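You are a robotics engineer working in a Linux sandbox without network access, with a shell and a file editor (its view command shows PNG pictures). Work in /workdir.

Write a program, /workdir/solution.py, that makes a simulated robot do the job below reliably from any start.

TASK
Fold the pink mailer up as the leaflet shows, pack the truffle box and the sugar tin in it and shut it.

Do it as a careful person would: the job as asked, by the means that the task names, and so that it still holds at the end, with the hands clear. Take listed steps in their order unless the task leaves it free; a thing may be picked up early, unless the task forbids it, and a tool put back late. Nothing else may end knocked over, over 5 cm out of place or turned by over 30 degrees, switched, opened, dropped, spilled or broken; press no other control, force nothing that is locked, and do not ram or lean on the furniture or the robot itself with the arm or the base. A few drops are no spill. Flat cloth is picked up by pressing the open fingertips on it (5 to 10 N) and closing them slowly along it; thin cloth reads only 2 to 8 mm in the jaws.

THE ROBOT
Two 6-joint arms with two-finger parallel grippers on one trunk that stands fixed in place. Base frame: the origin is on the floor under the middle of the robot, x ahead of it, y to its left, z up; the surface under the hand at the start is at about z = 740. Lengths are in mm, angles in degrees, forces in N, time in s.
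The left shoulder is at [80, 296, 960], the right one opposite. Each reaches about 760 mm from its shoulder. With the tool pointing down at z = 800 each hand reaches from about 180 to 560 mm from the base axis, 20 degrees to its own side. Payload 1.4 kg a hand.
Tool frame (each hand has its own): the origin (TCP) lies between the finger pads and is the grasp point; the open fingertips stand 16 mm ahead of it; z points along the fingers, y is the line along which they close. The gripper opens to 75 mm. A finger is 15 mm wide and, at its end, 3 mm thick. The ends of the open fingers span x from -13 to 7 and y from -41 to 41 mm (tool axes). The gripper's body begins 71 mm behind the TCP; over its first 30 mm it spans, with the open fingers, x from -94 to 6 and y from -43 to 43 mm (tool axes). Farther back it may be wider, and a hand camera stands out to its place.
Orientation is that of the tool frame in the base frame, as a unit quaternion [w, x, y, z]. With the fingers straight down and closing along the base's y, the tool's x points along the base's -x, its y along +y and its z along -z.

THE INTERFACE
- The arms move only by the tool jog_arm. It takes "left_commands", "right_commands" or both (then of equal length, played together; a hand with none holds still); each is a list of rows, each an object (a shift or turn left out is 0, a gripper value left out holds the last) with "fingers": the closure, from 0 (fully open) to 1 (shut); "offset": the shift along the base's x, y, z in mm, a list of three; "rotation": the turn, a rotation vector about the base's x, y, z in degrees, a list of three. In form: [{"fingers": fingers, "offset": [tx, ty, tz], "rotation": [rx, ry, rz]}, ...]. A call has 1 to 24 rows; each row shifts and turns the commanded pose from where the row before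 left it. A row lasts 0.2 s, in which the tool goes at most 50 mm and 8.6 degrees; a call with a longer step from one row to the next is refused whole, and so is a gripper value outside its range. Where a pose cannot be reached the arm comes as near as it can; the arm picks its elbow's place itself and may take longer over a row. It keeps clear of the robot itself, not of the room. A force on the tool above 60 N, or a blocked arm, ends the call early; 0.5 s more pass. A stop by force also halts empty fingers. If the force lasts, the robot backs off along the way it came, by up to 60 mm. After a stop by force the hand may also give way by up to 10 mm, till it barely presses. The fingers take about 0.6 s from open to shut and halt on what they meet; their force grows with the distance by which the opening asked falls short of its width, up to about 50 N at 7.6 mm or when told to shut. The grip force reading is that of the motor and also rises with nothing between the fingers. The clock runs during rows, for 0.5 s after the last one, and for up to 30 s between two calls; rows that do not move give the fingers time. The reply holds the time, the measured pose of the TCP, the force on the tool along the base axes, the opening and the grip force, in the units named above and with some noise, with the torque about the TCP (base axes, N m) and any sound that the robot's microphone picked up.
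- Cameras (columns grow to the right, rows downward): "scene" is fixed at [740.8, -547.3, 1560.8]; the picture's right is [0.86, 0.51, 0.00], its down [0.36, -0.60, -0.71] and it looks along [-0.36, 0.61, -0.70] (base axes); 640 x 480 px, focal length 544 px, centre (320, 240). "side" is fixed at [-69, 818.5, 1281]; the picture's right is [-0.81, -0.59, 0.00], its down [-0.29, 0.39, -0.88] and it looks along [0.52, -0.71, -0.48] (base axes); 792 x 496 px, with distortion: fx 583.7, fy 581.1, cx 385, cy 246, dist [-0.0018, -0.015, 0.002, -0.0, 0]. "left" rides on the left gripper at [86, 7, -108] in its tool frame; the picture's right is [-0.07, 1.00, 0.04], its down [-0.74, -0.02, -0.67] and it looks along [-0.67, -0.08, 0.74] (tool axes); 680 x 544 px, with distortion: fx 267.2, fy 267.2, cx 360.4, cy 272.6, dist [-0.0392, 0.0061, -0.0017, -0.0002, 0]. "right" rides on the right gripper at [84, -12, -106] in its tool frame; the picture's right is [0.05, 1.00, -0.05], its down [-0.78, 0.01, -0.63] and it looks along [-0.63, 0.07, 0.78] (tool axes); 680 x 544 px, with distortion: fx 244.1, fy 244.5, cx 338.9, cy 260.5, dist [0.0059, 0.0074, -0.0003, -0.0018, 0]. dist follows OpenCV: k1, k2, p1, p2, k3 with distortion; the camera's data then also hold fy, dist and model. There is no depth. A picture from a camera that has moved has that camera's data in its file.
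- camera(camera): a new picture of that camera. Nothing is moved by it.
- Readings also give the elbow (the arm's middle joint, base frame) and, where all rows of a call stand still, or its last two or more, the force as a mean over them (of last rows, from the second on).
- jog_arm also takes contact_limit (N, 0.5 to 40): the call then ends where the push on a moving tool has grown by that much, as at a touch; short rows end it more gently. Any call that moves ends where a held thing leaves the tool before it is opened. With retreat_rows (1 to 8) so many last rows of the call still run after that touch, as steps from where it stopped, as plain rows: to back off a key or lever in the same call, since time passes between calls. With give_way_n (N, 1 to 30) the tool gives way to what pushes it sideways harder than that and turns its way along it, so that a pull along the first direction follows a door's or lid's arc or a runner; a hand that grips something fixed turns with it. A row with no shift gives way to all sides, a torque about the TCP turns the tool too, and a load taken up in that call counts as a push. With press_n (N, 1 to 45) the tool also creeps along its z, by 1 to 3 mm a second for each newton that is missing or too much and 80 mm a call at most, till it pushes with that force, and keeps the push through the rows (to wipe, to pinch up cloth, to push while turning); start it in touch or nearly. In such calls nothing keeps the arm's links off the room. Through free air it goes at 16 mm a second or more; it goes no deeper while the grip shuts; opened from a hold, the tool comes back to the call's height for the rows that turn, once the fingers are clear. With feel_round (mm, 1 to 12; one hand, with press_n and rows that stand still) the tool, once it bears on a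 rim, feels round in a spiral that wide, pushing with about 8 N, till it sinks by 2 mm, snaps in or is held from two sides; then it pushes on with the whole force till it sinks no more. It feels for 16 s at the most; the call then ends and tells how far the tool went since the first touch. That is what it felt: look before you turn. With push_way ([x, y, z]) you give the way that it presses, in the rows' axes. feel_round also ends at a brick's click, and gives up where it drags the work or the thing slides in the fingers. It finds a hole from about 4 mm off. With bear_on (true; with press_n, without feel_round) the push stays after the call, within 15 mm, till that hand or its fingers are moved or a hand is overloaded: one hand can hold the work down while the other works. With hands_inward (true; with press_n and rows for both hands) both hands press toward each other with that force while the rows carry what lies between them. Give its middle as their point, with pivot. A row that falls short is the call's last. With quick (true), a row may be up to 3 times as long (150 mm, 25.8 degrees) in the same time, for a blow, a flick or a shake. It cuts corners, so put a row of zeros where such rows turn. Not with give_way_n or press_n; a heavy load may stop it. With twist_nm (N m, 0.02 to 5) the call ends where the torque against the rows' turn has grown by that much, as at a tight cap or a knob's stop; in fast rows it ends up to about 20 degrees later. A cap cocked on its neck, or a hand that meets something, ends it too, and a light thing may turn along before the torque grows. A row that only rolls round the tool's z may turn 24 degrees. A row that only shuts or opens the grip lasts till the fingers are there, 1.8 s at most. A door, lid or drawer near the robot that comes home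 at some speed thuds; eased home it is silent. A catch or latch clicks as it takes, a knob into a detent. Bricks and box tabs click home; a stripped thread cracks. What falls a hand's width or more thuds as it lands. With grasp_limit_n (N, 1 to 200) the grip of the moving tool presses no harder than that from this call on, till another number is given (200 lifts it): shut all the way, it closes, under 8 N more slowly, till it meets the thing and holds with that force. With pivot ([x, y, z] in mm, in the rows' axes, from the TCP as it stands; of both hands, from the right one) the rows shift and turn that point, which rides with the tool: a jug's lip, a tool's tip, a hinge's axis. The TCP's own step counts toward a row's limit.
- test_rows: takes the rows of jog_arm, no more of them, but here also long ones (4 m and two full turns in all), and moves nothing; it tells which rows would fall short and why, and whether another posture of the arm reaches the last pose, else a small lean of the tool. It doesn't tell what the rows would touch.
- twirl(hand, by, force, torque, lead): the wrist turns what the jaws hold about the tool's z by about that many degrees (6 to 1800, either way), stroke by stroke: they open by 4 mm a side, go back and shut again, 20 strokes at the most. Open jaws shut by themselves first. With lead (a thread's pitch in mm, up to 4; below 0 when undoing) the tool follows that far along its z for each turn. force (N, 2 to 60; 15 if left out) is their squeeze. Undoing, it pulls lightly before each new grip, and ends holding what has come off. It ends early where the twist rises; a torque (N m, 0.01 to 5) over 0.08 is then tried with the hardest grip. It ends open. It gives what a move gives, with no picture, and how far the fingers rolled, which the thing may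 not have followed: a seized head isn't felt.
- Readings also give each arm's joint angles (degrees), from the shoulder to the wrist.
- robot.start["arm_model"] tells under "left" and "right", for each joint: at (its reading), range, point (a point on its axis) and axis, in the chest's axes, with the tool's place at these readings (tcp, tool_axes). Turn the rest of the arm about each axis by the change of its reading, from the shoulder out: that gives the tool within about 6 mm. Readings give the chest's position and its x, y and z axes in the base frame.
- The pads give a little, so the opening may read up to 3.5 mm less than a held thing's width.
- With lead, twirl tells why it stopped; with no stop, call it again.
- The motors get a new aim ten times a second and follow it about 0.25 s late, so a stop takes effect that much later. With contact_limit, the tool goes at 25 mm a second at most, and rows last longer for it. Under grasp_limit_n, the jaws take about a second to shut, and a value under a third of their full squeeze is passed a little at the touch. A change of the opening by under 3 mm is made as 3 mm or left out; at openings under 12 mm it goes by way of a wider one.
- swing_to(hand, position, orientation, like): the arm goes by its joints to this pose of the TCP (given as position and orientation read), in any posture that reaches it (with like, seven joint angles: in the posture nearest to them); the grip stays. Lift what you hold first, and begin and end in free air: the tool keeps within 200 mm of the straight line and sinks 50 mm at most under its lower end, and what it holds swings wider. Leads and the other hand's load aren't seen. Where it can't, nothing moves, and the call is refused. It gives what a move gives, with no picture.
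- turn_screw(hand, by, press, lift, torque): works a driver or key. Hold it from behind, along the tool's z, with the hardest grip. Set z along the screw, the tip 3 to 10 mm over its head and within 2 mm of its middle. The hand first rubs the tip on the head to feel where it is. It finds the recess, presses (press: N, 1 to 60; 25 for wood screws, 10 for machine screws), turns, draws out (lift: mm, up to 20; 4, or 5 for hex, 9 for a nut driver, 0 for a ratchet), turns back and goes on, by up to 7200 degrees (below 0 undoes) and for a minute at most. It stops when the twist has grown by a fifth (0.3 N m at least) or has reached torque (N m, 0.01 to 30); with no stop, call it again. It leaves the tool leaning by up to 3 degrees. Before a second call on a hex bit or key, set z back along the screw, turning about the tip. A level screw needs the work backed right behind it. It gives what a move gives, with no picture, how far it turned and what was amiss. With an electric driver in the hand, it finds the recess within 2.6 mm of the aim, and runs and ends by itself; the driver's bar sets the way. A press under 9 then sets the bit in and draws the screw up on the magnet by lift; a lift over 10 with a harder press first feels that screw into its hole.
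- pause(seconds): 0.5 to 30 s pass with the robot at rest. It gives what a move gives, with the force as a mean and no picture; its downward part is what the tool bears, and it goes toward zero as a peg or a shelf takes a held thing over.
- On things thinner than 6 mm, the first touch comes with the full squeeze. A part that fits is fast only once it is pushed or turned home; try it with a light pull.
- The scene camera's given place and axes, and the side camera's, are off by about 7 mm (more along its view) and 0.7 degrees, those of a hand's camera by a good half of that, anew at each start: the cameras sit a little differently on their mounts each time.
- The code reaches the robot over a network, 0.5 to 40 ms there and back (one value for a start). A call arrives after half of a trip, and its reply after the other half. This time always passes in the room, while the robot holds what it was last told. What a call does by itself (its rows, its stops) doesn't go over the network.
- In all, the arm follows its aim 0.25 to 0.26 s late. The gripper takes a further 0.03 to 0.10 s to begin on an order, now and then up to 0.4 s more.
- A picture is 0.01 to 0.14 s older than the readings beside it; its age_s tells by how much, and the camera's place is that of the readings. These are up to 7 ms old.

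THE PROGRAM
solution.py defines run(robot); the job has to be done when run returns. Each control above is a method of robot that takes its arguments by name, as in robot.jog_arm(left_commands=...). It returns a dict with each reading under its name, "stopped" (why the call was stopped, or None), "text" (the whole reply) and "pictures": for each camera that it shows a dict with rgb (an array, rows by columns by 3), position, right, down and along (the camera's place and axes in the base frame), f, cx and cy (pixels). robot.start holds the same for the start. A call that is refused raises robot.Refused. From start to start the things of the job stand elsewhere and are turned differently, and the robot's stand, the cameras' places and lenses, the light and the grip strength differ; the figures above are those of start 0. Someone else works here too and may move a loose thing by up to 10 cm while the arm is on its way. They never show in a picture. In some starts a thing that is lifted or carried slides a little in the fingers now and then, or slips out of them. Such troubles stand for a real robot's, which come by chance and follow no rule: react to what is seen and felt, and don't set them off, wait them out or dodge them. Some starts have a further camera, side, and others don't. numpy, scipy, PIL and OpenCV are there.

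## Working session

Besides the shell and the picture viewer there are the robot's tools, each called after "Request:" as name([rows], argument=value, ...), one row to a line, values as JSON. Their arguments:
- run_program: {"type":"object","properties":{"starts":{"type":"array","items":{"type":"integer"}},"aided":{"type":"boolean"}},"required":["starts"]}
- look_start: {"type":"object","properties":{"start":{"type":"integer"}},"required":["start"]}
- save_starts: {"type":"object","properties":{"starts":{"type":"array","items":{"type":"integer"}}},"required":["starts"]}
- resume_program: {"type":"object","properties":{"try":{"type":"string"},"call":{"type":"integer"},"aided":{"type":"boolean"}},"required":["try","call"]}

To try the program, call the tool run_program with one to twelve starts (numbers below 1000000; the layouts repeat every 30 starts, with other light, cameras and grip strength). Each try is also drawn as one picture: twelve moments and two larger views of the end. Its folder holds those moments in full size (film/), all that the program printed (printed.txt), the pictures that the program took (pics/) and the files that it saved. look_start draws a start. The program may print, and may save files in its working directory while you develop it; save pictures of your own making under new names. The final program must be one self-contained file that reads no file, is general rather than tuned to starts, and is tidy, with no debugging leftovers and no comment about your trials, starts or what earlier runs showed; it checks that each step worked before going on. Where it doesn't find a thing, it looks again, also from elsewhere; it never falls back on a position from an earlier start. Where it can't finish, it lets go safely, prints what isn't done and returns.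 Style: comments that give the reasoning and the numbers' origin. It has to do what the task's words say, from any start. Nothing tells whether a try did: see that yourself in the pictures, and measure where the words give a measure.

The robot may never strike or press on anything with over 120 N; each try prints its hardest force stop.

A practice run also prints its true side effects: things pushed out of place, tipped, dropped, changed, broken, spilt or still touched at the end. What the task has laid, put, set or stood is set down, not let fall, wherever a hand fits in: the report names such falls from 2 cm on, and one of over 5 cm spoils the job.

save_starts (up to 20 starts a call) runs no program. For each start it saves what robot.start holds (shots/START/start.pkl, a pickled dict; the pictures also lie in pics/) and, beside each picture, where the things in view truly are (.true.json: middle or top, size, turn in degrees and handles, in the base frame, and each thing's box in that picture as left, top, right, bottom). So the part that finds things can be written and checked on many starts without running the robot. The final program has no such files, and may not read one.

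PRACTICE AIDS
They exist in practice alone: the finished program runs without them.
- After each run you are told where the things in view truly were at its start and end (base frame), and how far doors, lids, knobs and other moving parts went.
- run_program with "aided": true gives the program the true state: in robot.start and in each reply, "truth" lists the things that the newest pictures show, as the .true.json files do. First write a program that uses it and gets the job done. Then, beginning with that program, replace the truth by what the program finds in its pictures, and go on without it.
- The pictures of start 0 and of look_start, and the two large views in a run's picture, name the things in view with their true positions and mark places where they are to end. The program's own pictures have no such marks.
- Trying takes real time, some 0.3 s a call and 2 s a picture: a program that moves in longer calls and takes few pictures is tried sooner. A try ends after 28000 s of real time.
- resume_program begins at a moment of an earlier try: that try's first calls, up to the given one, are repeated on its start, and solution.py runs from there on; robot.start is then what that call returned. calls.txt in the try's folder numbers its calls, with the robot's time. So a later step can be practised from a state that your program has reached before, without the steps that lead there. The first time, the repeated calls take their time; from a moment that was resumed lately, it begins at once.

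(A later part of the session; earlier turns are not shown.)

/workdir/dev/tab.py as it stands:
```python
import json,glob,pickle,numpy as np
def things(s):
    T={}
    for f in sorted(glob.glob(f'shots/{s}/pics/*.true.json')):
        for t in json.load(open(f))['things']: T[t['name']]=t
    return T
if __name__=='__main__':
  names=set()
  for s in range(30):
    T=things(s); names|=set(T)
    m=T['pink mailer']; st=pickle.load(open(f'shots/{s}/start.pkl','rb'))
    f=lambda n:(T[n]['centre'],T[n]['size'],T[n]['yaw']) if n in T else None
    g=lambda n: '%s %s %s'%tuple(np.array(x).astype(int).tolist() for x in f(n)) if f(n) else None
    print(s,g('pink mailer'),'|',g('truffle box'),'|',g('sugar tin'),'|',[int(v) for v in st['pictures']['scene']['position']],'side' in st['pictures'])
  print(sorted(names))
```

View /workdir/dev/leaf.png

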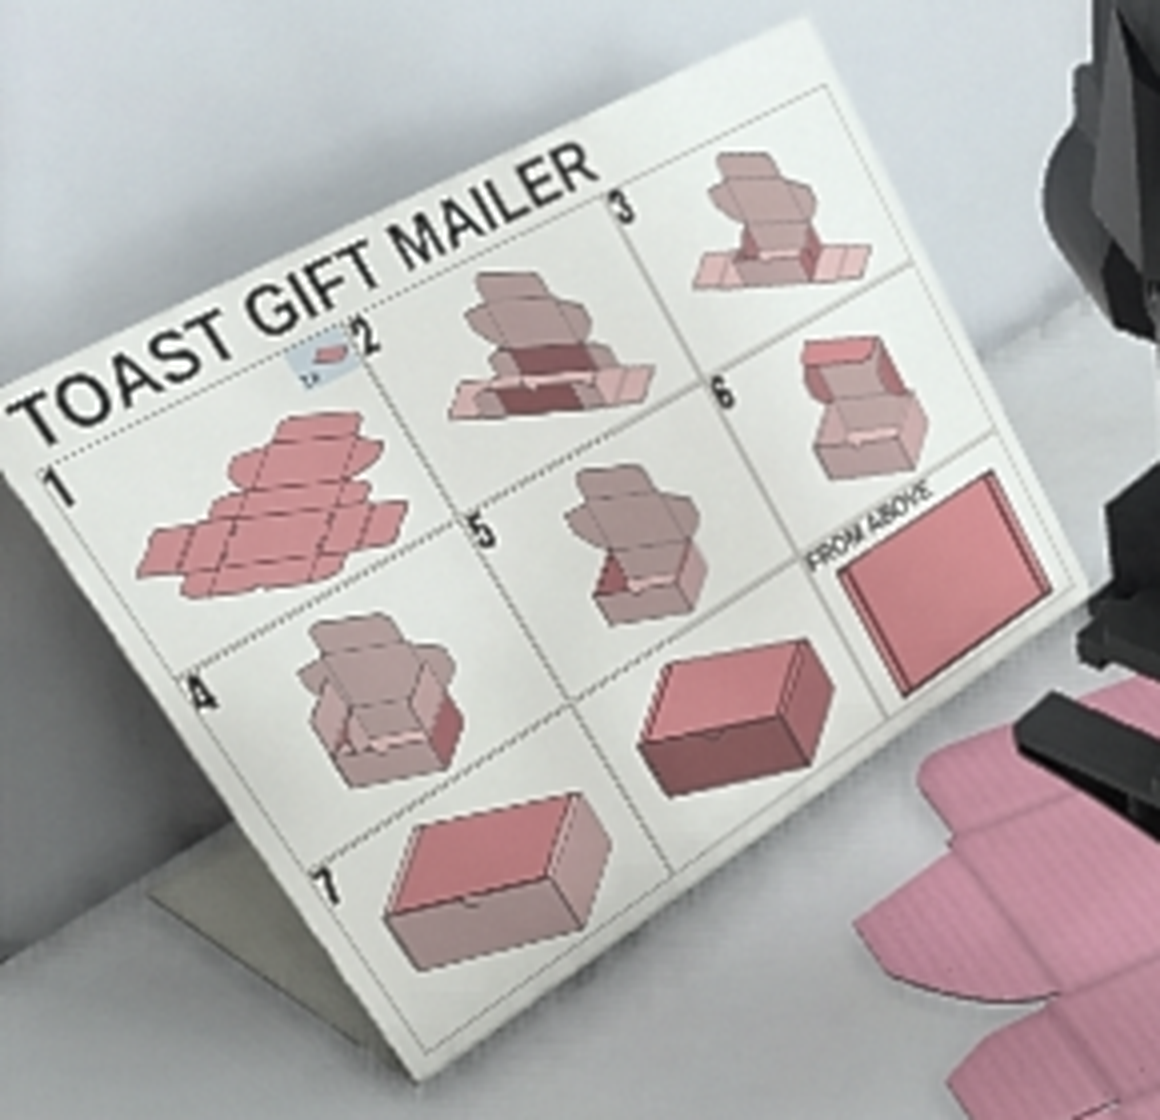

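```bash
cd /workdir && which gcc g++ cc clang rustc; python3 -c "
import pkgutil,sys
print(sorted(m.name for m in pkgutil.iter_modules() if 'site-packages' in str(getattr(m.module_finder,'path',''))))
import cv2,scipy,numpy; print(cv2.__version__,scipy.__version__,numpy.__version__)"
cat > dev/geo.py <<'E'
import sys; sys.path.insert(0,'dev')
from tab import *
from collections import defaultdict
A=defaultdict(list)
for s in range(30):
    T=things(s); m=T['pink mailer']; a=np.radians(m['yaw']); R=np.array([[np.cos(a),-np.sin(a),0],[np.sin(a),np.cos(a),0],[0,0,1]]); c=np.array(m['centre'])
    for n,t in T.items():
        if n.startswith('pink mailer '):
            for k in ('centre','pivot','top'):
                if k in t: A[n,k].append(R.T@(np.array(t[k])-c))
            if 'axis' in t: A[n,'axis'].append(R.T@np.array(t['axis'])); A[n,'so'].append(t['shut_open']+[t['now']])
            if 'handles' in t: A[n,'h'].append(R.T@(np.array(t['handles'][0])-c))
            if 'size' in t: A[n,'size'].append(t['size'])
for k in sorted(A): print(k,len(A[k]),np.round(np.mean(A[k],0),1),np.round(np.std(A[k],0),1))
E
python3 dev/geo.py
```

```text
['OpenGL', 'PIL', 'absl', 'etils', 'fsspec', 'glfw', 'importlib_resources', 'mujoco', 'numpy', 'scipy', 'typing_extensions', 'zipp']
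4.12.0 1.16.1 2.3.5
('pink mailer back wall', 'axis') 15 [1. 0. 0.] [0. 0. 0.]
('pink mailer back wall', 'centre') 15 [ 0.1 92.7  0. ] [0.5 0.4 0. ]
('pink mailer back wall', 'pivot') 15 [ 0.3 59.1 -0.1] [0.4 0.3 0.2]
('pink mailer back wall', 'so') 15 [90.  0.  0.] [0. 0. 0.]
('pink mailer front wall', 'axis') 20 [-1. -0.  0.] [0. 0. 0.]
('pink mailer front wall', 'centre') 20 [  0.1 -92.1   0. ] [0.6 0.4 0. ]
('pink mailer front wall', 'pivot') 20 [ -0.  -58.9   0. ] [0.5 0.4 0. ]
('pink mailer front wall', 'so') 20 [90.  0.  0.] [0. 0. 0.]
('pink mailer inside', 'size') 30 [142.  91.] [0. 0.]
('pink mailer inside', 'top') 30 [0.1 4.  1.4] [0.4 0.3 0.5]
('pink mailer left back ear', 'axis') 12 [-0.  1.  0.] [0. 0. 0.]
('pink mailer left back ear', 'centre') 12 [-116.3   91.1    0. ] [0.5 0.8 0. ]
('pink mailer left back ear', 'h') 12 [-137.    87.2    0. ] [0.4 0.8 0. ]
('pink mailer left back ear', 'pivot') 12 [-90.   93.3   0. ] [0.5 0.7 0. ]
('pink mailer left back ear', 'so') 12 [90.  0.  0.] [0. 0. 0.]
('pink mailer left front ear', 'axis') 18 [-0.  1.  0.] [0. 0. 0.]
('pink mailer left front ear', 'centre') 18 [-116.3  -91.2    0. ] [0.4 0.7 0. ]
('pink mailer left front ear', 'h') 18 [-136.8  -87.     0. ] [0.6 0.7 0. ]
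('pink mailer left front ear', 'pivot') 18 [-89.8 -93.2   0. ] [0.6 0.5 0. ]
('pink mailer left front ear', 'so') 18 [90.  0.  0.] [0. 0. 0.]
('pink mailer left inner wall', 'axis') 20 [-0.  1.  0.] [0. 0. 0.]
('pink mailer left inner wall', 'centre') 20 [-2.003e+02 -1.000e-01  0.000e+00] [0.4 1.2 0. ]
('pink mailer left inner wall', 'h') 20 [-2.255e+02 -2.000e-01  0.000e+00] [0.5 1.4 0. ]
('pink mailer left inner wall', 'pivot') 20 [-167.1   -0.     0. ] [0.5 1.  0. ]
('pink mailer left inner wall', 'so') 20 [90.  0.  0.] [0. 0. 0.]
('pink mailer left lid wing', 'axis') 6 [0. 1. 0.] [0. 0. 0.]
('pink mailer left lid wing', 'centre') 6 [-106.9  184.2    0. ] [1.1 0.5 0. ]
('pink mailer left lid wing', 'h') 6 [-131.6  195.7    0. ] [0.6 0.8 0. ]
('pink mailer left lid wing', 'pivot') 6 [-81.7 182.    0. ] [1.1 0.8 0. ]
('pink mailer left lid wing', 'so') 6 [90.  0.  0.] [0. 0. 0.]
('pink mailer left outer wall', 'axis') 17 [-0.  1.  0.] [0. 0. 0.]
('pink mailer left outer wall', 'centre') 17 [-127.    0.    0.] [0.4 0.9 0. ]
('pink mailer left outer wall', 'pivot') 17 [-93.3   0.1   0. ] [0.4 0.6 0. ]
('pink mailer left outer wall', 'so') 17 [90.  0.  0.] [0. 0. 0.]
('pink mailer left wall top', 'axis') 17 [-0.  1.  0.] [0. 0. 0.]
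('pink mailer left wall top', 'centre') 17 [-1.638e+02 -1.000e-01  0.000e+00] [0.4 0.9 0. ]
('pink mailer left wall top', 'pivot') 17 [-1.601e+02 -1.000e-01  0.000e+00] [0.5 1.  0. ]
('pink mailer left wall top', 'so') 17 [90.  0.  0.] [0. 0. 0.]
('pink mailer lid', 'axis') 4 [ 1. -0.  0.] [0. 0. 0.]
('pink mailer lid', 'centre') 4 [  0.  183.9   0. ] [0.6 0.1 0. ]
('pink mailer lid', 'pivot') 4 [  0.2 126.2   0. ] [0.3 0.3 0. ]
('pink mailer lid', 'so') 4 [90.  0.  0.] [0. 0. 0.]
('pink mailer right back ear', 'axis') 9 [ 0. -1.  0.] [0. 0. 0.]
('pink mailer right back ear', 'centre') 9 [116.2  91.2   0. ] [0.5 0.7 0. ]
('pink mailer right back ear', 'h') 9 [136.9  87.4   0. ] [0.3 0.8 0. ]
('pink mailer right back ear', 'pivot') 9 [90.  93.4  0. ] [0.5 0.6 0. ]
('pink mailer right back ear', 'so') 9 [90.  0.  0.] [0. 0. 0.]
('pink mailer right front ear', 'axis') 14 [-0. -1.  0.] [0. 0. 0.]
('pink mailer right front ear', 'centre') 14 [116.2 -91.2   0. ] [0.7 0.5 0. ]
('pink mailer right front ear', 'h') 14 [136.8 -87.3   0. ] [0.7 0.5 0. ]
('pink mailer right front ear', 'pivot') 14 [ 89.9 -93.2   0. ] [0.7 0.6 0. ]
('pink mailer right front ear', 'so') 14 [90.  0.  0.] [0. 0. 0.]
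('pink mailer right inner wall', 'axis') 9 [-0. -1.  0.] [0. 0. 0.]
('pink mailer right inner wall', 'centre') 9 [ 2.002e+02 -4.000e-01 -1.000e-01] [0.3 0.9 0.3]
('pink mailer right inner wall', 'h') 9 [ 2.254e+02 -4.000e-01 -1.000e-01] [0.3 1.2 0.3]
('pink mailer right inner wall', 'pivot') 9 [ 1.671e+02 -2.000e-01 -1.000e-01] [0.3 1.1 0.3]
('pink mailer right inner wall', 'so') 9 [90.  0.  0.] [0. 0. 0.]
('pink mailer right lid wing', 'axis') 5 [-0. -1.  0.] [0. 0. 0.]
('pink mailer right lid wing', 'centre') 5 [107.1 184.1   0. ] [1.1 0.8 0. ]
('pink mailer right lid wing', 'h') 5 [132.2 195.6   0. ] [1.  0.9 0. ]
('pink mailer right lid wing', 'pivot') 5 [ 82.5 181.7   0. ] [1.  0.7 0. ]
('pink mailer right lid wing', 'so') 5 [90.  0.  0.] [0. 0. 0.]
('pink mailer right outer wall', 'axis') 12 [-0. -1.  0.] [0. 0. 0.]
('pink mailer right outer wall', 'centre') 12 [ 1.271e+02 -1.000e-01  0.000e+00] [0.4 0.8 0. ]
('pink mailer right outer wall', 'pivot') 12 [93.4  0.1  0. ] [0.4 0.5 0. ]
('pink mailer right outer wall', 'so') 12 [90.  0.  0.] [0. 0. 0.]
('pink mailer right wall top', 'axis') 9 [-0. -1.  0.] [0. 0. 0.]
('pink mailer right wall top', 'centre') 9 [ 1.64e+02 -2.00e-01 -1.00e-01] [0.3 0.9 0.3]
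('pink mailer right wall top', 'pivot') 9 [ 1.604e+02 -0.000e+00 -1.000e-01] [0.4 0.7 0.3]
('pink mailer right wall top', 'so') 9 [90.  0.  0.] [0. 0. 0.]
('pink mailer tuck flap', 'axis') 3 [1. 0. 0.] [0. 0. 0.]
('pink mailer tuck flap', 'centre') 3 [-2.000e-01  2.706e+02  0.000e+00] [1.3 0.2 0. ]
('pink mailer tuck flap', 'h') 3 [-2.000e-01  2.926e+02  0.000e+00] [1.5 0.1 0. ]
('pink mailer tuck flap', 'pivot') 3 [-2.000e-01  2.408e+02  0.000e+00] [1.6 0.1 0. ]
('pink mailer tuck flap', 'so') 3 [90.  0.  0.] [0. 0. 0.]which: no gcc in (/usr/local/sbin:/usr/local/bin:/usr/sbin:/usr/bin:/sbin:/bin)
which: no g++ in (/usr/local/sbin:/usr/local/bin:/usr/sbin:/usr/bin:/sbin:/bin)
which: no cc in (/usr/local/sbin:/usr/local/bin:/usr/sbin:/usr/bin:/sbin:/bin)
which: no clang in (/usr/local/sbin:/usr/local/bin:/usr/sbin:/usr/bin:/sbin:/bin)
which: no rustc in (/usr/local/sbin:/usr/local/bin:/usr/sbin:/usr/bin:/sbin:/bin)
```

```bash
cd /workdir && python3 -c "
import mujoco; print(mujoco.__version__)"
cat > dev/cam.py <<'E'
import numpy as np, cv2
def project(p,P):
    P=np.asarray(P,float); d=P-np.asarray(p['position']); z=d@np.asarray(p['along'])
    x=d@np.asarray(p['right'])/z; y=d@np.asarray(p['down'])/z
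    if p.get('dist') is not None:
        k1,k2,p1,p2,k3=p['dist']; r2=x*x+y*y; k=1+r2*(k1+r2*(k2+r2*k3))
        x,y=x*k+2*p1*x*y+p2*(r2+2*x*x),y*k+p1*(r2+2*y*y)+2*p2*x*y
    return np.stack([p['cx']+p['f']*x,p['cy']+p.get('fy',p['f'])*y],-1)
E
cat > dev/rect.py <<'E'
import sys; sys.path.insert(0,'dev')
from tab import *; from cam import *
ims=[]
for s,cn in [(7,'scene'),(12,'scene')]:
    T=things(s); m=T['pink mailer']; a=np.radians(m['yaw']); R=np.array([[np.cos(a),-np.sin(a),0],[np.sin(a),np.cos(a),0],[0,0,1]]); c=np.array(m['centre'])
    p=pickle.load(open(f'shots/{s}/start.pkl','rb'))['pictures'][cn]
    k=2
    X,Y=np.meshgrid(np.arange(-250*k,250*k)/k,np.arange(320*k,-150*k,-1)/k)
    P=np.stack([X,Y,0*X+1.5],-1)@R.T+c
    uv=project(p,P).astype(np.float32)
    im=cv2.remap(p['rgb'],uv[...,0],uv[...,1],cv2.INTER_CUBIC)
    ims.append(im)
cv2.imwrite('dev/rect.png',np.hstack(ims)[...,::-1])
E
python3 dev/rect.py
```

```text
3.10.0
```

View /workdir/dev/rect.png

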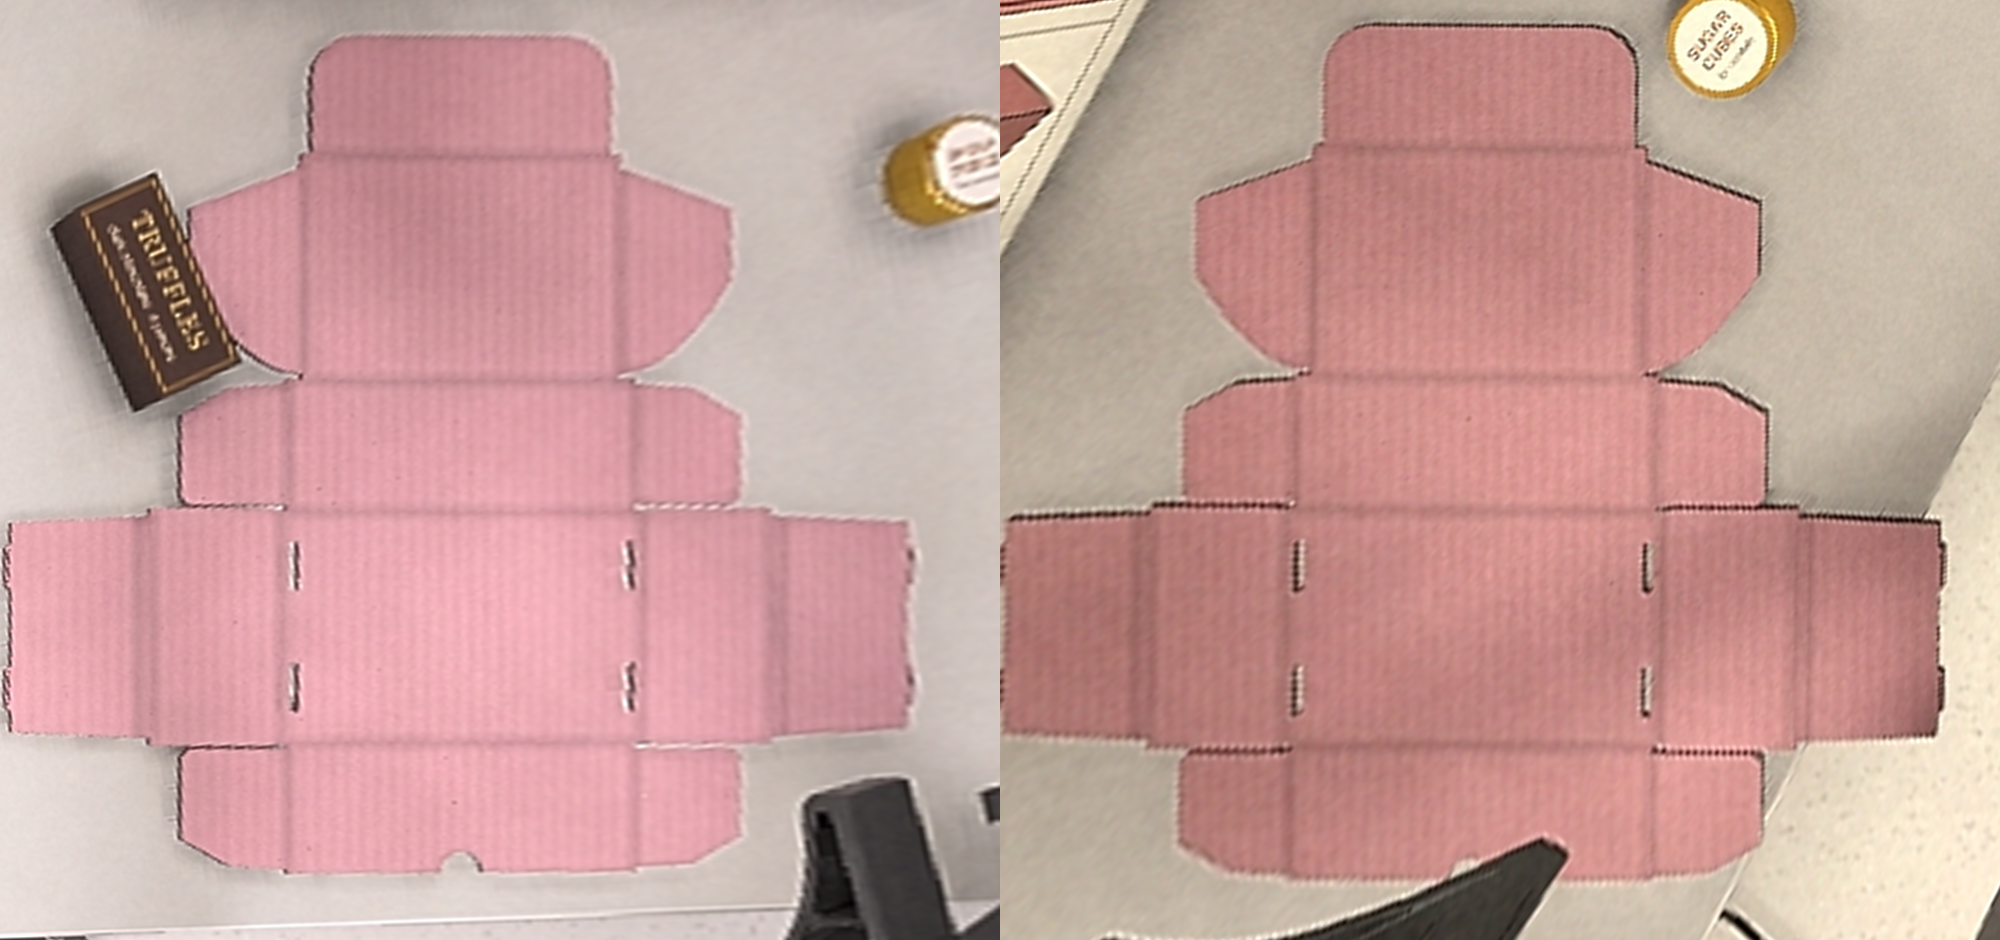

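```bash
cd /workdir && cat > solution.py <<'E'
import numpy as np, os, time, sys
from scipy.spatial.transform import Rotation as Rot
def run(robot):
    print(os.getcwd())
    print([k for k in robot.start])
    def show(r):
        print(r['t'],r['left_position'],r['left_orientation'],r['left_contact_force'],r['right_position'],r['right_orientation'],r['right_contact_force'],r['stopped'],list(r.get('pictures',{})), 'truth' in r and len(r['truth']))
    show(robot.start)
    t=time.time()
    r=robot.jog_arm(left_commands=[{'offset':[0,0,0]}]); show(r); print(r['text']); print(time.time()-t)
    for i in range(3):
        r=robot.jog_arm(left_commands=[{'offset':[0,0,0]}]); show(r)
    for d in ([20,0,0],[0,0,0],[-20,0,0],[0,20,0],[0,-20,0],[0,0,20],[0,0,-20],[2,0,0],[2,0,0],[2,0,0],[2,0,0],[2,0,0],[0,2,0],[0,2,0],[0,2,0],[0,2,0],[0,2,0],[0,0,2],[0,0,2],[0,0,2],[0,0,2],[0,0,2]):
        r=robot.jog_arm(left_commands=[{'offset':d}]); print(d,end=' '); show(r)
    print(time.time()-t)
    r=robot.test_rows(left_commands=[{'offset':[600,0,0]}]); print(r)
    l=np.array(r['left_position']) if 'left_position' in r else None
    r=robot.pause(seconds=0.5); print(r['text'])
    l=np.array(r['left_position']); q=np.array(r['right_position'])
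    n=14
    r=robot.jog_arm(left_commands=[{'offset':list((np.array([330,60,900])-l)/n)}]*n,right_commands=[{'offset':list((np.array([370,-110,990])-q)/n),'rotation':[0,0,90/n]}]*n); show(r)
    t=time.time()
    for c in ('right','scene','side'):
        r=robot.camera(camera=c); show(r) if 't' in r else print(list(r))
    print(r['text']); print(time.time()-t)
E
```

```text
(no output)
```

Request:
run_program(starts=[7], aided=true)

```text
start 7: the program ran to its end; ended at 24 s after 32 calls; force stops 0; side effects: none; picture: runs/003_start7/film.png
truly, at the start (base frame, mm): pink mailer middle [440.0, 1.0, 741.0], turned -106.0 degrees; truffle box middle [646.0, 117.0, 750.0], turned -171.0 degrees; pink mailer inside top [444.0, 0.0, 742.0], turned -106.0 degrees; sugar tin middle [593.0, -299.0, 748.0], turned -90.0 degrees; white globe middle [393.0, -542.0, 765.0], turned -64.0 degrees; battery middle [256.0, -564.0, 754.0], turned -61.0 degrees; white globe middle [420.0, -596.0, 765.0], turned -64.0 degrees; battery middle [220.0, -584.0, 754.0], turned -61.0 degrees; battery rest middle [237.0, -574.0, 747.0], turned -61.0 degrees; white globe middle [448.0, -515.0, 765.0], turned -64.0 degrees; globe holder middle [434.0, -556.0, 745.0], turned -154.0 degrees; pink mailer left front ear middle [384.0, 138.0, 741.0], turned to -0.0 degrees (shut 90.0, open 0.0); white globe middle [475.0, -570.0, 765.0], turned -64.0 degrees; pink mailer front wall middle [351.0, 26.0, 741.0], turned to 0.0 degrees (shut 90.0, open 0.0); pink mailer left outer wall middle [475.0, 123.0, 741.0], turned to -0.0 degrees (shut 90.0, open 0.0); pink mailer left wall top middle [485.0, 158.0, 741.0], turned to -0.0 degrees (shut 90.0, open 0.0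)
truly, at the end (base frame, mm): pink mailer middle [440.0, 1.0, 741.0], turned -106.0 degrees; truffle box middle [646.0, 117.0, 750.0], turned -171.0 degrees; pink mailer inside top [444.0, 0.0, 742.0], turned -106.0 degrees; sugar tin middle [593.0, -299.0, 748.0], turned -90.0 degrees; pink mailer front wall middle [351.0, 26.0, 741.0], turned to 0.0 degrees (shut 90.0, open 0.0); pink mailer left front ear middle [384.0, 138.0, 741.0], turned to -0.0 degrees (shut 90.0, open 0.0); pink mailer left outer wall middle [475.0, 123.0, 741.0], turned to -0.0 degrees (shut 90.0, open 0.0); pink mailer right front ear middle [320.0, -86.0, 741.0], turned to -0.0 degrees (shut 90.0, open 0.0); pink mailer left wall top middle [485.0, 158.0, 741.0], turned to -0.0 degrees (shut 90.0, open 0.0); pink mailer right outer wall middle [405.0, -121.0, 741.0], turned to -0.0 degrees (shut 90.0, open 0.0); pink mailer right wall top middle [395.0, -157.0, 741.0], turned to 0.0 degrees (shut 90.0, open 0.0); pink mailer right inner wall middle [385.0, -192.0, 741.0], turned to 0.0 degrees (shut 90.0, open 0.0); pink mailer left inner wall middle [495.0, 193.0, 741.0], turned to -0.0 degrees (shut 90.0, open 0.0); pink mailer back wall middle [529.0, -25.0, 741.0], turned to -0.0 degrees (shut 90.0, open 0.0); pink mailer right back ear middle [495.0, -136.0, 741.0], turned to -0.0 degrees (shut 90.0, open 0.0); pink mailer left back ear middle [560.0, 87.0, 741.0], turned to 0.0 degrees (shut 90.0, open 0.0)
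truly, parts that move: pink mailer left front ear turns from 90 (shut) to 0 (open) degrees: -0 at the start, -0 to -0 on the way, -0 at the end; pink mailer front wall turns from 90 (shut) to 0 (open) degrees: 0 at the start, 0 to 0 on the way, 0 at the end; pink mailer left outer wall turns from 90 (shut) to 0 (open) degrees: -0 at the start, -0 to -0 on the way, -0 at the end; pink mailer left wall top turns from 90 (shut) to 0 (open) degrees: -0 at the start, -0 to -0 on the way, -0 at the end; pink mailer right front ear turns from 90 (shut) to 0 (open) degrees: -0 at the start, -0 to -0 on the way, -0 at the end; pink mailer right outer wall turns from 90 (shut) to 0 (open) degrees: -0 at the start, -0 to -0 on the way, -0 at the end; pink mailer right wall top turns from 90 (shut) to 0 (open) degrees: 0 at the start, 0 to 0 on the way, 0 at the end; pink mailer right inner wall turns from 90 (shut) to 0 (open) degrees: 0 at the start, 0 to 0 on the way, 0 at the end
_z': [747.0, 762.0]}, {'name': 'battery rest', 'centre': [237.0, -574.0, 747.0], 'size': [59.0, 78.0, 15.0], 'yaw': -61.0, 'tilt': 0, 'foot_top_z': [739.0, 755.0]}, {'name': 'white globe', 'centre': [448.0, -515.0, 765.0], 'size': [29.0, 29.0, 40.0], 'yaw': -64.0, 'tilt': 0, 'foot_top_z': [745.0, 785.0]}, {'name': 'globe holder', 'centre': [434.0, -556.0, 745.0], 'size': [102.0, 102.0, 12.0], 'yaw': -154.0, 'tilt': 0, 'foot_top_z': [739.0, 751.0]}, {'name': 'white globe', 'centre': [475.0, -570.0, 765.0], 'size': [29.0, 29.0, 40.0], 'yaw': -64.0, 'tilt': 0, 'foot_top_z': [745.0, 785.0]}, {'name': 'pink mailer left front ear', 'centre': [384.0, 138.0, 741.0], 'handles': [[394.0, 156.0, 741.0]], 'moves': 'turns', 'axis': [0.96, -0.28, 0.0], 'pivot': [375.0, 113.0, 741.0], 'now': -0.0, 'shut_open': [90.0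, 0.0]}, {'name': 'pink mailer front wall', 'centre': [351.0, 26.0, 741.0], 'moves': 'turns', 'axis': [0.28, 0.96, 0.0], 'pivot': [383.0, 17.0, 741.0], 'now': 0.0, 'shut_open': [90.0, 0.0]}, {'name': 'pink mailer left outer wall', 'centre': [475.0, 123.0, 741.0], 'moves': 'turns', 'axis': [0.96, -0.28, 0.0], 'pivot': [466.0, 90.0, 741.0], 'now': -0.0, 'shut_open': [90.0, 0.0]}, {'name': 'pink mailer left wall top', 'centre': [485.0, 158.0, 741.0], 'moves': 'turns', 'axis': [0.96, -0.28, 0.0], 'pivot': [484.0, 155.0, 741.0], 'now': -0.0, 'shut_open': [90.0, 0.0]}], 'pictures': {}}
t: 20.1
left_position: [320.0, 137.8, 978.9]
left_orientation: [0.004, 0.001, 1.0, 0.001]
left_contact_force: [-0.3, -0.9, -2.2]
left_mean force: [-0.27, -0.3, -1.07]
left_torque: [0.03, -0.03, 0.04]
left_width: 75.0
left_gripper_force: 0.0
left_joint angles: [28.2, 15.6, 0.0, 87.0, 77.1, 90.3, 28.1]
left_elbow: [140.0, 257.0, 1213.9]
right_position: [312.5, -544.7, 951.7]
right_orientation: [0.003, 0.001, 1.0, -0.008]
right_contact_force: [-0.5, 0.8, -0.2]
right_mean force: [-0.19, -0.04, 0.21]
right_torque: [0.02, -0.01, 0.02]
right_width: 75.0
right_gripper_force: 0.0
right_joint angles: [-39.4, 24.4, 0.0, 81.2, 73.6, 90.5, -39.3]
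right_elbow: [160.1, -382.0, 1200.0]
chest position: [0.1, 0.1, 960.1]
chest axes: [[1.0, 0.0, 0.0], [0.0, 1.0, 0.0], [0.0, 0.0, 1.0]]
23.6 [328.0, 62.8, 904.1] [0.002, 0.002, 1.0, 0.001] [-2.8, 2.6, -0.4] [370.0, -111.9, 990.7] [0.01, -0.705, 0.71, -0.004] [1.0, 1.0, 0.7] None [] 16
['stopped', 'text', 'taken', 'truth', 'pictures']
['stopped', 'text', 'taken', 'truth', 'pictures']
['stopped', 'text', 'taken', 'truth', 'pictures']
taken
2.349228620529175
```

```bash
cd /workdir && ls -R runs/003_start7 | head -40; head -c 6500 runs/003_start7/printed.txt | cut -c1-400; head -5 runs/003_start7/calls.txt
```

```text
runs/003_start7:
calls.txt
film
film.png
pics
printed.txt
solution.py

runs/003_start7/film:
00_0s.png
01_5s.png
02_5s.png
03_10s.png
04_10s.png
05_15s.png
06_15s.png
07_24s.png
08_24s.png
09_24s.png
10_24s.png
11_24s.png

runs/003_start7/pics:
000_left.json
000_left.png
000_right.json
000_right.png
000_scene.json
000_scene.png
000_side.json
000_side.png
034_right.json
034_right.png
035_scene.json
035_scene.png
036_side.json
036_side.png
/workdir/runs/003_start7
['stopped', 'text', 't', 'left_position', 'left_orientation', 'left_contact_force', 'left_torque', 'left_width', 'left_gripper_force', 'left_joint angles', 'left_elbow', 'right_position', 'right_orientation', 'right_contact_force', 'right_torque', 'right_width', 'right_gripper_force', 'right_joint angles', 'right_elbow', 'chest position', 'chest axes', 'truth', 'pictures', 'arm_model']
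0.0 [309.3, 128.6, 972.0] [0.005, 0.001, 1.0, 0.0] [0.5, 0.4, -0.1] [312.4, -544.6, 951.7] [0.003, 0.001, 1.0, -0.007] [-0.3, -0.9, 0.3] None ['scene', 'right', 'left', 'side'] 16
0.8 [309.3, 128.5, 972.0] [0.005, 0.001, 1.0, 0.0] [-0.1, -1.1, 0.4] [312.5, -544.7, 951.7] [0.003, 0.001, 1.0, -0.008] [-0.3, 0.5, -0.6] None [] 16
t: 0.8
left_position: [309.3, 128.5, 972.0]
left_orientation: [0.005, 0.001, 1.0, 0.0]
left_contact_force: [-0.1, -1.1, 0.4]
left_mean force: [-0.08, 0.25, 0.31]
left_torque: [0.02, 0.02, 0.02]
left_width: 75.0
left_gripper_force: 0.0
left_joint angles: [30.4, 14.4, 0.0, 90.0, 75.2, 90.3, 30.3]
left_elbow: [133.9, 257.1, 1216.1]
right_position: [312.5, -544.7, 951.7]
right_orientation: [0.003, 0.001, 1.0, -0.008]
right_contact_force: [-0.3, 0.5, -0.6]
right_mean force: [0.04, 0.0, -0.31]
right_torque: [0.0, 0.04, 0.03]
right_width: 75.0
right_gripper_force: 0.2
right_joint angles: [-39.4, 24.4, 0.0, 81.2, 73.6, 90.5, -39.3]
right_elbow: [160.1, -382.0, 1200.0]
left joints allow a turn about the tool's z of: [160.0, -90.0]
chest position: [0.1, 0.1, 960.1]
chest axes: [[1.0, 0.0, 0.0], [0.0, 1.0, 0.0], [0.0, 0.0, 1.0]]
0.5028812885284424
1.5 [309.3, 128.5, 972.0] [0.005, 0.001, 1.0, 0.0] [-0.7, 0.2, -0.2] [312.5, -544.7, 951.7] [0.003, 0.001, 1.0, -0.008] [0.1, -0.2, -0.1] None [] 16
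2.2 [309.3, 128.5, 972.0] [0.005, 0.001, 1.0, 0.0] [-0.1, -0.5, 0.0] [312.5, -544.7, 951.7] [0.003, 0.001, 1.0, -0.008] [-0.2, 0.4, 0.4] None [] 16
3.0 [309.3, 128.5, 972.0] [0.005, 0.001, 1.0, 0.0] [0.6, 0.3, 0.6] [312.5, -544.7, 951.7] [0.003, 0.001, 1.0, -0.008] [0.2, -0.2, 0.3] None [] 16
[20, 0, 0] 3.7 [328.9, 127.8, 972.4] [0.006, 0.001, 1.0, -0.001] [-6.6, 4.0, -3.3] [312.4, -544.7, 951.7] [0.003, 0.001, 1.0, -0.008] [-0.1, -0.5, 0.0] None [] 16
[0, 0, 0] 4.4 [329.4, 127.7, 972.5] [0.008, 0.0, 1.0, -0.002] [-2.5, 0.0, -0.5] [312.5, -544.7, 951.7] [0.003, 0.001, 1.0, -0.008] [0.1, 0.9, 0.2] None [] 16
[-20, 0, 0] 5.2 [310.6, 130.1, 971.6] [0.001, 0.002, 1.0, 0.003] [6.9, -3.5, 1.8] [312.5, -544.7, 951.7] [0.003, 0.001, 1.0, -0.008] [-0.1, -0.9, 0.4] None [] 16
[0, 20, 0] 5.9 [309.5, 147.9, 971.7] [0.002, 0.001, 1.0, 0.002] [5.7, -5.2, 3.0] [312.8, -544.3, 951.7] [0.003, 0.0, 1.0, -0.008] [0.0, -0.6, 0.6] None [] 16
[0, -20, 0] 6.6 [309.8, 128.2, 973.5] [0.007, 0.002, 1.0, -0.001] [-4.3, 2.3, -2.4] [312.5, -544.6, 951.7] [0.003, 0.001, 1.0, -0.008] [0.5, -0.6, -1.1] None [] 16
[0, 0, 20] 7.3 [309.4, 129.2, 993.7] [0.006, 0.001, 1.0, -0.001] [-4.5, 2.2, -4.4] [312.5, -544.7, 951.7] [0.003, 0.001, 1.0, -0.008] [0.3, 0.7, -0.5] None [] 16
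[0, 0, -20] 8.1 [309.2, 130.0, 973.8] [0.004, 0.0, 1.0, 0.0] [4.4, -3.4, 3.9] [312.5, -544.7, 951.7] [0.003, 0.001, 1.0, -0.008] [0.4, 1.3, -0.3] None [] 16
[2, 0, 0] 8.8 [309.6, 129.9, 972.7] [0.002, 0.001, 1.0, 0.002] [-2.8, 0.4, -1.9] [312.5, -544.7, 951.7] [0.003, 0.001, 1.0, -0.008] [0.5, -0.7, 0.3] None [] 16
[2, 0, 0] 9.6 [311.7, 129.8, 972.9] [0.003, 0.001, 1.0, 0.001] [-2.5, 0.7, -0.2] [312.5, -544.7, 951.7] [0.003, 0.001, 1.0, -0.008] [0.6, 1.2, 0.0] None [] 16
[2, 0, 0] 10.3 [314.0, 129.2, 972.4] [0.003, 0.001, 1.0, 0.001] [-6.8, 3.2, -3.4] [312.5, -544.7, 951.7] [0.003, 0.001, 1.0, -0.008] [-0.6, -0.1, 0.4] None [] 16
[2, 0, 0] 11.0 [316.8, 128.1, 973.3] [0.005, 0.001, 1.0, -0.001] [-2.4, 0.6, -1.1] [312.5, -544.7, 951.7] [0.003, 0.001, 1.0, -0.008] [-0.4, -0.4, 1.1] None [] 16
[2, 0, 0] 11.7 [317.8, 127.8, 972.3] [0.004, 0.001, 1.0, 0.0] [-7.2, 2.6, -3.5] [312.4, -544.7, 951.7] [0.003, 0.001, 1.0, -0.008] [-0.1, 0.4, 0.0] None [] 16
[0, 2, 0] 12.5 [318.9, 130.0, 972.2] [0.005, 0.0, 1.0, 0.0] [0.2, -0.1, -0.5] [312.5, -544.7, 951.7] [0.003, 0.001, 1.0, -0.008] [-0.3, -0.2, 0.7] None [] 16
[0, 2, 0] 13.2 [319.7, 131.3, 972.4] [0.005, 0.0, 1.0, 0.0] [0.9, -0.6, 1.7] [312.5, -544.7, 951.7] [0.003, 0.001, 1.0, -0.008] [0.2, 0.0, 0.2] None [] 16
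[0, 2, 0] 13.9 [320.4, 133.2, 972.4] [0.005, 0.0, 1.0, 0.0] [1.5, -1.2, 0.8] [312.5, -544.7, 951.7] [0.003, 0.001, 1.0, -0.008] [-0.7, -0.2, -0.5] None [] 16
[0, 2, 0] 14.7 [320.4, 135.8, 970.8] [0.003, 0.0, 1.0, 0.002] [2.1, -1.8, 1.4] [312.5, -544.7, 951.7] [0.003, 0.001, 1.0, -0.008] [-0.2, 0.2, 1.0] None [] 16
[0, 2, 0] 15.4 [319.0, 138.2, 970.9] [0.002, 0.0, 1.0, 0.002] [2.3, -2.5, 0.5] [312.5, -544.7, 951.7] [0.003, 0.001, 1.0, -0.008] [0.4, -0.7, -0.8] None [] 16
[0, 0, 2] 16.1 [319.1, 138.1, 971.9] [0.002, 0.0, 1.0, 0.002] [-1.6, 0.4, -2.2] [312.5, -544.7, 951.7] [0.003, 0.001, 1.0, -0.008] [-0.2, 0.7, -0.3] None [] 16
[0, 0, 2] 16.9 [319.2, 138.6, 973.0] [0.002, 0.0, 1.0, 0.002] [-0.8, 0.0, -1.8] [312.5, -544.7, 951.7] [0.003, 0.001, 1.0, -0.008] [-0.5, -0.5, -0.6] None [] 16
[0, 0, 2] 17.6 [319.2, 137.9, 974.9] [0.003, 0.001, 1.0, 0.002] [-1.1, -0.8, -0.9] [312.5, -544.7, 951.7] [0.003, 0.001, 1.0, -0.008] [0.1, -0.2, -0.6] None [] 16
[0, 0, 2] 18.3 [319.4, 138.1, 977.5] [0.003, 0.001, 1.0, 0.001] [-0.9, 1.3, -1.7] [312.5, -544.7, 951.7] [0.003, 0.001, 1.0, -0.008] [-0.5, -0.4, 0.8] None [] 16
[0, 0, 2] 19.1 [319.9, 137.9, 978.9] [0.004, 0.001, 1.0, 0.001] [-0.7, -1.7, -1.9] [312.5, -544.7, 951.7] [0.003, 0.001, 1.0, -0.008] [0.3, 0.4, -0.5] None [] 16
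12.450719356536865
{'stopped': None, 'text': 'left hand would fall short: row 1 (row 1: joint 4 at its end (1 is at the shoulder); short by 505.0 mm and 0.0 degrees; no clear posture reaches the last pose from here)', 'left hand would fall short': 'row 1 (row 1: joint 4 at its end (1 is at the shoulder); short by 505.0 mm and 0.0 degrees; no clear posture reaches the last pose from here)', 'truth': [{'name': 'pink m
1 0.8 s jog_arm
2 1.5 s jog_arm
3 2.2 s jog_arm
4 3.0 s jog_arm
5 3.7 s jog_arm
```

```bash
cd /workdir && cat > dev/mont.py <<'E'
import sys
from PIL import Image, ImageDraw
def mont(fs,out='dev/m.png',cols=3,w=660):
    ims=[Image.open(f).convert('RGB') for f in fs]
    ims=[i.resize((w,int(i.height*w/i.width)),Image.LANCZOS) for i in ims]
    h=max(i.height for i in ims); cols=min(cols,len(ims)); rows=-(-len(ims)//cols)
    W=Image.new('RGB',(w*cols,h*rows))
    for k,i in enumerate(ims):
        ImageDraw.Draw(i).text((4,4),fs[k].split('/')[-1],fill=(255,0,0))
        W.paste(i,((k%cols)*w,(k//cols)*h))
    W.save(out)
if __name__=='__main__':
    mont(sys.argv[3:],cols=int(sys.argv[1]),w=int(sys.argv[2]))
E
python3 dev/mont.py 3 660 runs/003_start7/pics/03*.png
```

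```text
(no output)
```

View /workdir/dev/m.png

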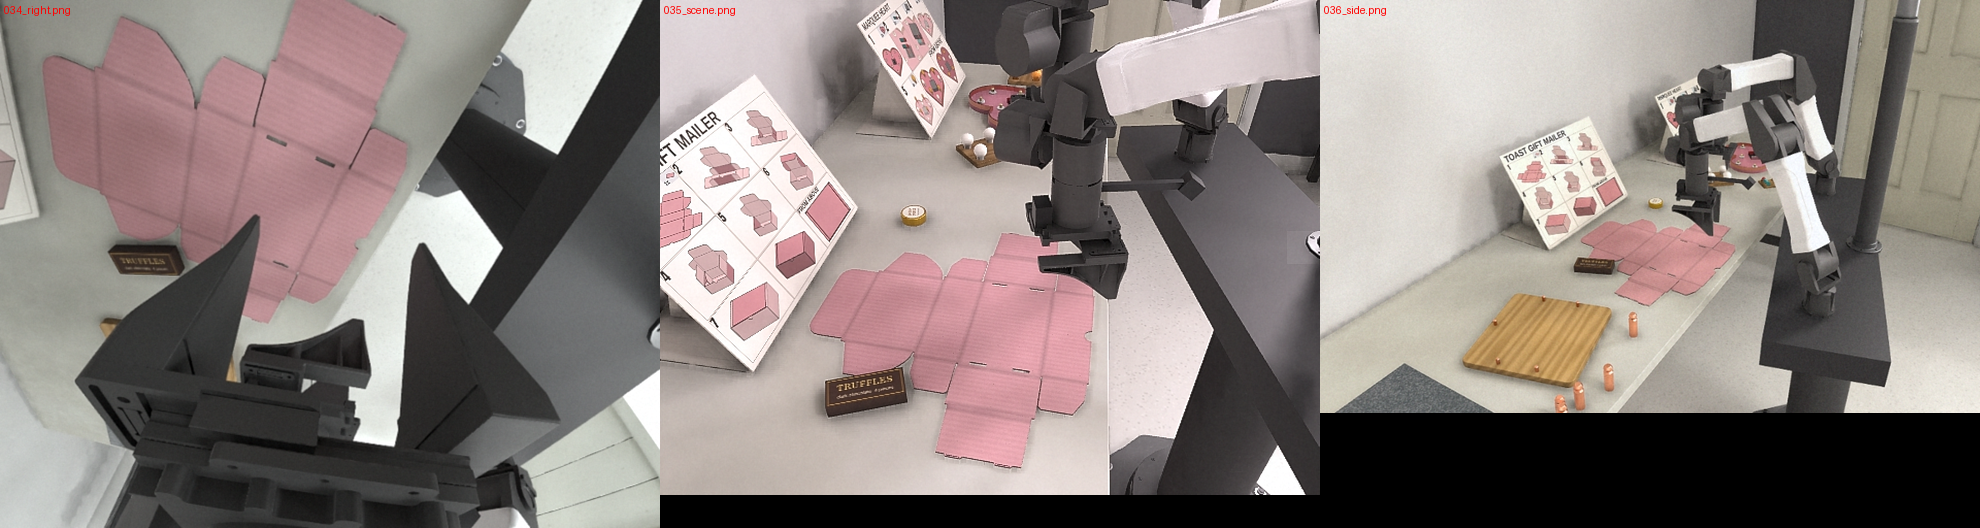

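```bash
cd /workdir
cat > dev/lib0.py <<'E'
import numpy as np, time, json, pickle
from scipy.spatial.transform import Rotation as Rot
A=lambda *v: np.array(v,float)
def unit(v): v=np.asarray(v,float); return v/np.linalg.norm(v)
def rot(axis,deg): return Rot.from_rotvec(unit(axis)*np.radians(deg)).as_matrix()
def frame(z,x=None,y=None):
    z=unit(z)
    if x is not None:
        y=unit(np.cross(z,x))
    else:
        y=unit(np.asarray(y,float)-z*np.dot(y,z))
    return np.stack([np.cross(y,z),y,z],1)
class Bot:
    def __init__(s,robot):
        s.r=robot; s.last=robot.start; s.log=[]
        if 'left_position' not in s.last: s.last=robot.pause(seconds=0.5)
        s.cmd={h:s.pose(h) for h in('left','right')}
    def pose(s,h):
        q=s.last[h+'_orientation']; return np.array(s.last[h+'_position']),Rot.from_quat([*q[1:],q[0]]).as_matrix()
    def force(s,h): return np.array(s.last[h+'_contact_force'])
    def show(s,tag,h):
        r=s.last; print('%6.1f'%r['t'],tag,h,r[h+'_position'],'err',np.round(s.pose(h)[0]-s.cmd[h][0],1),'F',r[h+'_contact_force'],'w',r[h+'_width'],r['stopped'] or '',[l for l in r['text'].split('\n') if 'sound' in l or 'short' in l] or '')
    def move(s,left=None,right=None,v=30,w=7,grip={},tag=None,hold=0,**kw):
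        paths={h:(p if isinstance(p,list) else [p]) for h,p in(('left',left),('right',right)) if p is not None}
        for h in grip: paths.setdefault(h,[s.cmd[h]])
        m=max(len(p) for p in paths.values()); rows={h:[] for h in paths}; cur=dict(s.cmd)
        for i in range(m):
            d={}
            for h,p in paths.items():
                P,R=p[min(i,len(p)-1)]; d[h]=(P-cur[h][0],Rot.from_matrix(R@cur[h][1].T).as_rotvec(degrees=True)); cur[h]=(np.array(P,float),R)
            n=int(max(1,*[np.ceil(max(np.linalg.norm(a)/v,np.linalg.norm(b)/w)-1e-6) for a,b in d.values()]))
            for h in paths:
                row={'offset':(d[h][0]/n).tolist(),'rotation':(d[h][1]/n).tolist()}
                if h in grip: row['fingers']=1-grip[h]/75
                rows[h]+=[row]*n
        for h in rows: rows[h]+=[{'offset':[0,0,0]}]*hold
        N=len(rows[h])
        for i in range(0,N,24):
            s.last=s.r.jog_arm(**{h+'_commands':rows[h][i:i+24] for h in rows},**kw)
            if s.last['stopped']: break
        for h in paths: s.cmd[h]=s.pose(h) if s.last['stopped'] or 'press_n' in kw else cur[h]
        if tag or s.last['stopped']:
            for h in paths: s.show(tag,h)
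        return s.last
    def rel(s,h,d,**kw): return s.move(**{h:(s.cmd[h][0]+d,s.cmd[h][1])},**kw)
    def pic(s,c):
        r=s.r.camera(camera=c); s.truth={t['name']:t for t in r.get('truth',[])}; return r['pictures'][c]
    def look(s,*cs,tag=''):
        T={}
        for c in cs: s.pic(c); T.update(s.truth)
        s.truth=T; m=T.get('pink mailer',{})
        print('   TRUE',tag,m.get('centre'),m.get('yaw'),m.get('tilt'),{n[12:]:t['now'] for n,t in T.items() if abs(t.get('now',0))>0.5})
        return T
def tip(P,R,y=0,x=0):
    "pose that puts the tool point (x,y,16) at P"
    return np.asarray(P,float)-R@A(x,y,16),R
E
cat > dev/e.py <<'E'
def run(robot):
    b=Bot(robot); c=robot.start['pictures']['scene']; print({k:v for k,v in c.items() if k!='rgb'})
    C=c['position']; al=c['along']; P=C+al*400
    print(P); out=[]
    for g in (75,0):
      for nm,R in (('y',frame(c['down'],y=-al)),('x',frame(c['down'],x=-al))):
        b.move(left=(P-R@A(-30,0,-70),R),grip={'left':g},tag=nm,hold=3)
        out.append((nm,g,b.pose('left'),b.pic('scene'),b.pic('left')))
    pickle.dump(out,open('g.pkl','wb'))
E
cat dev/lib0.py dev/e.py > solution.py
```

```text
(no output)
```

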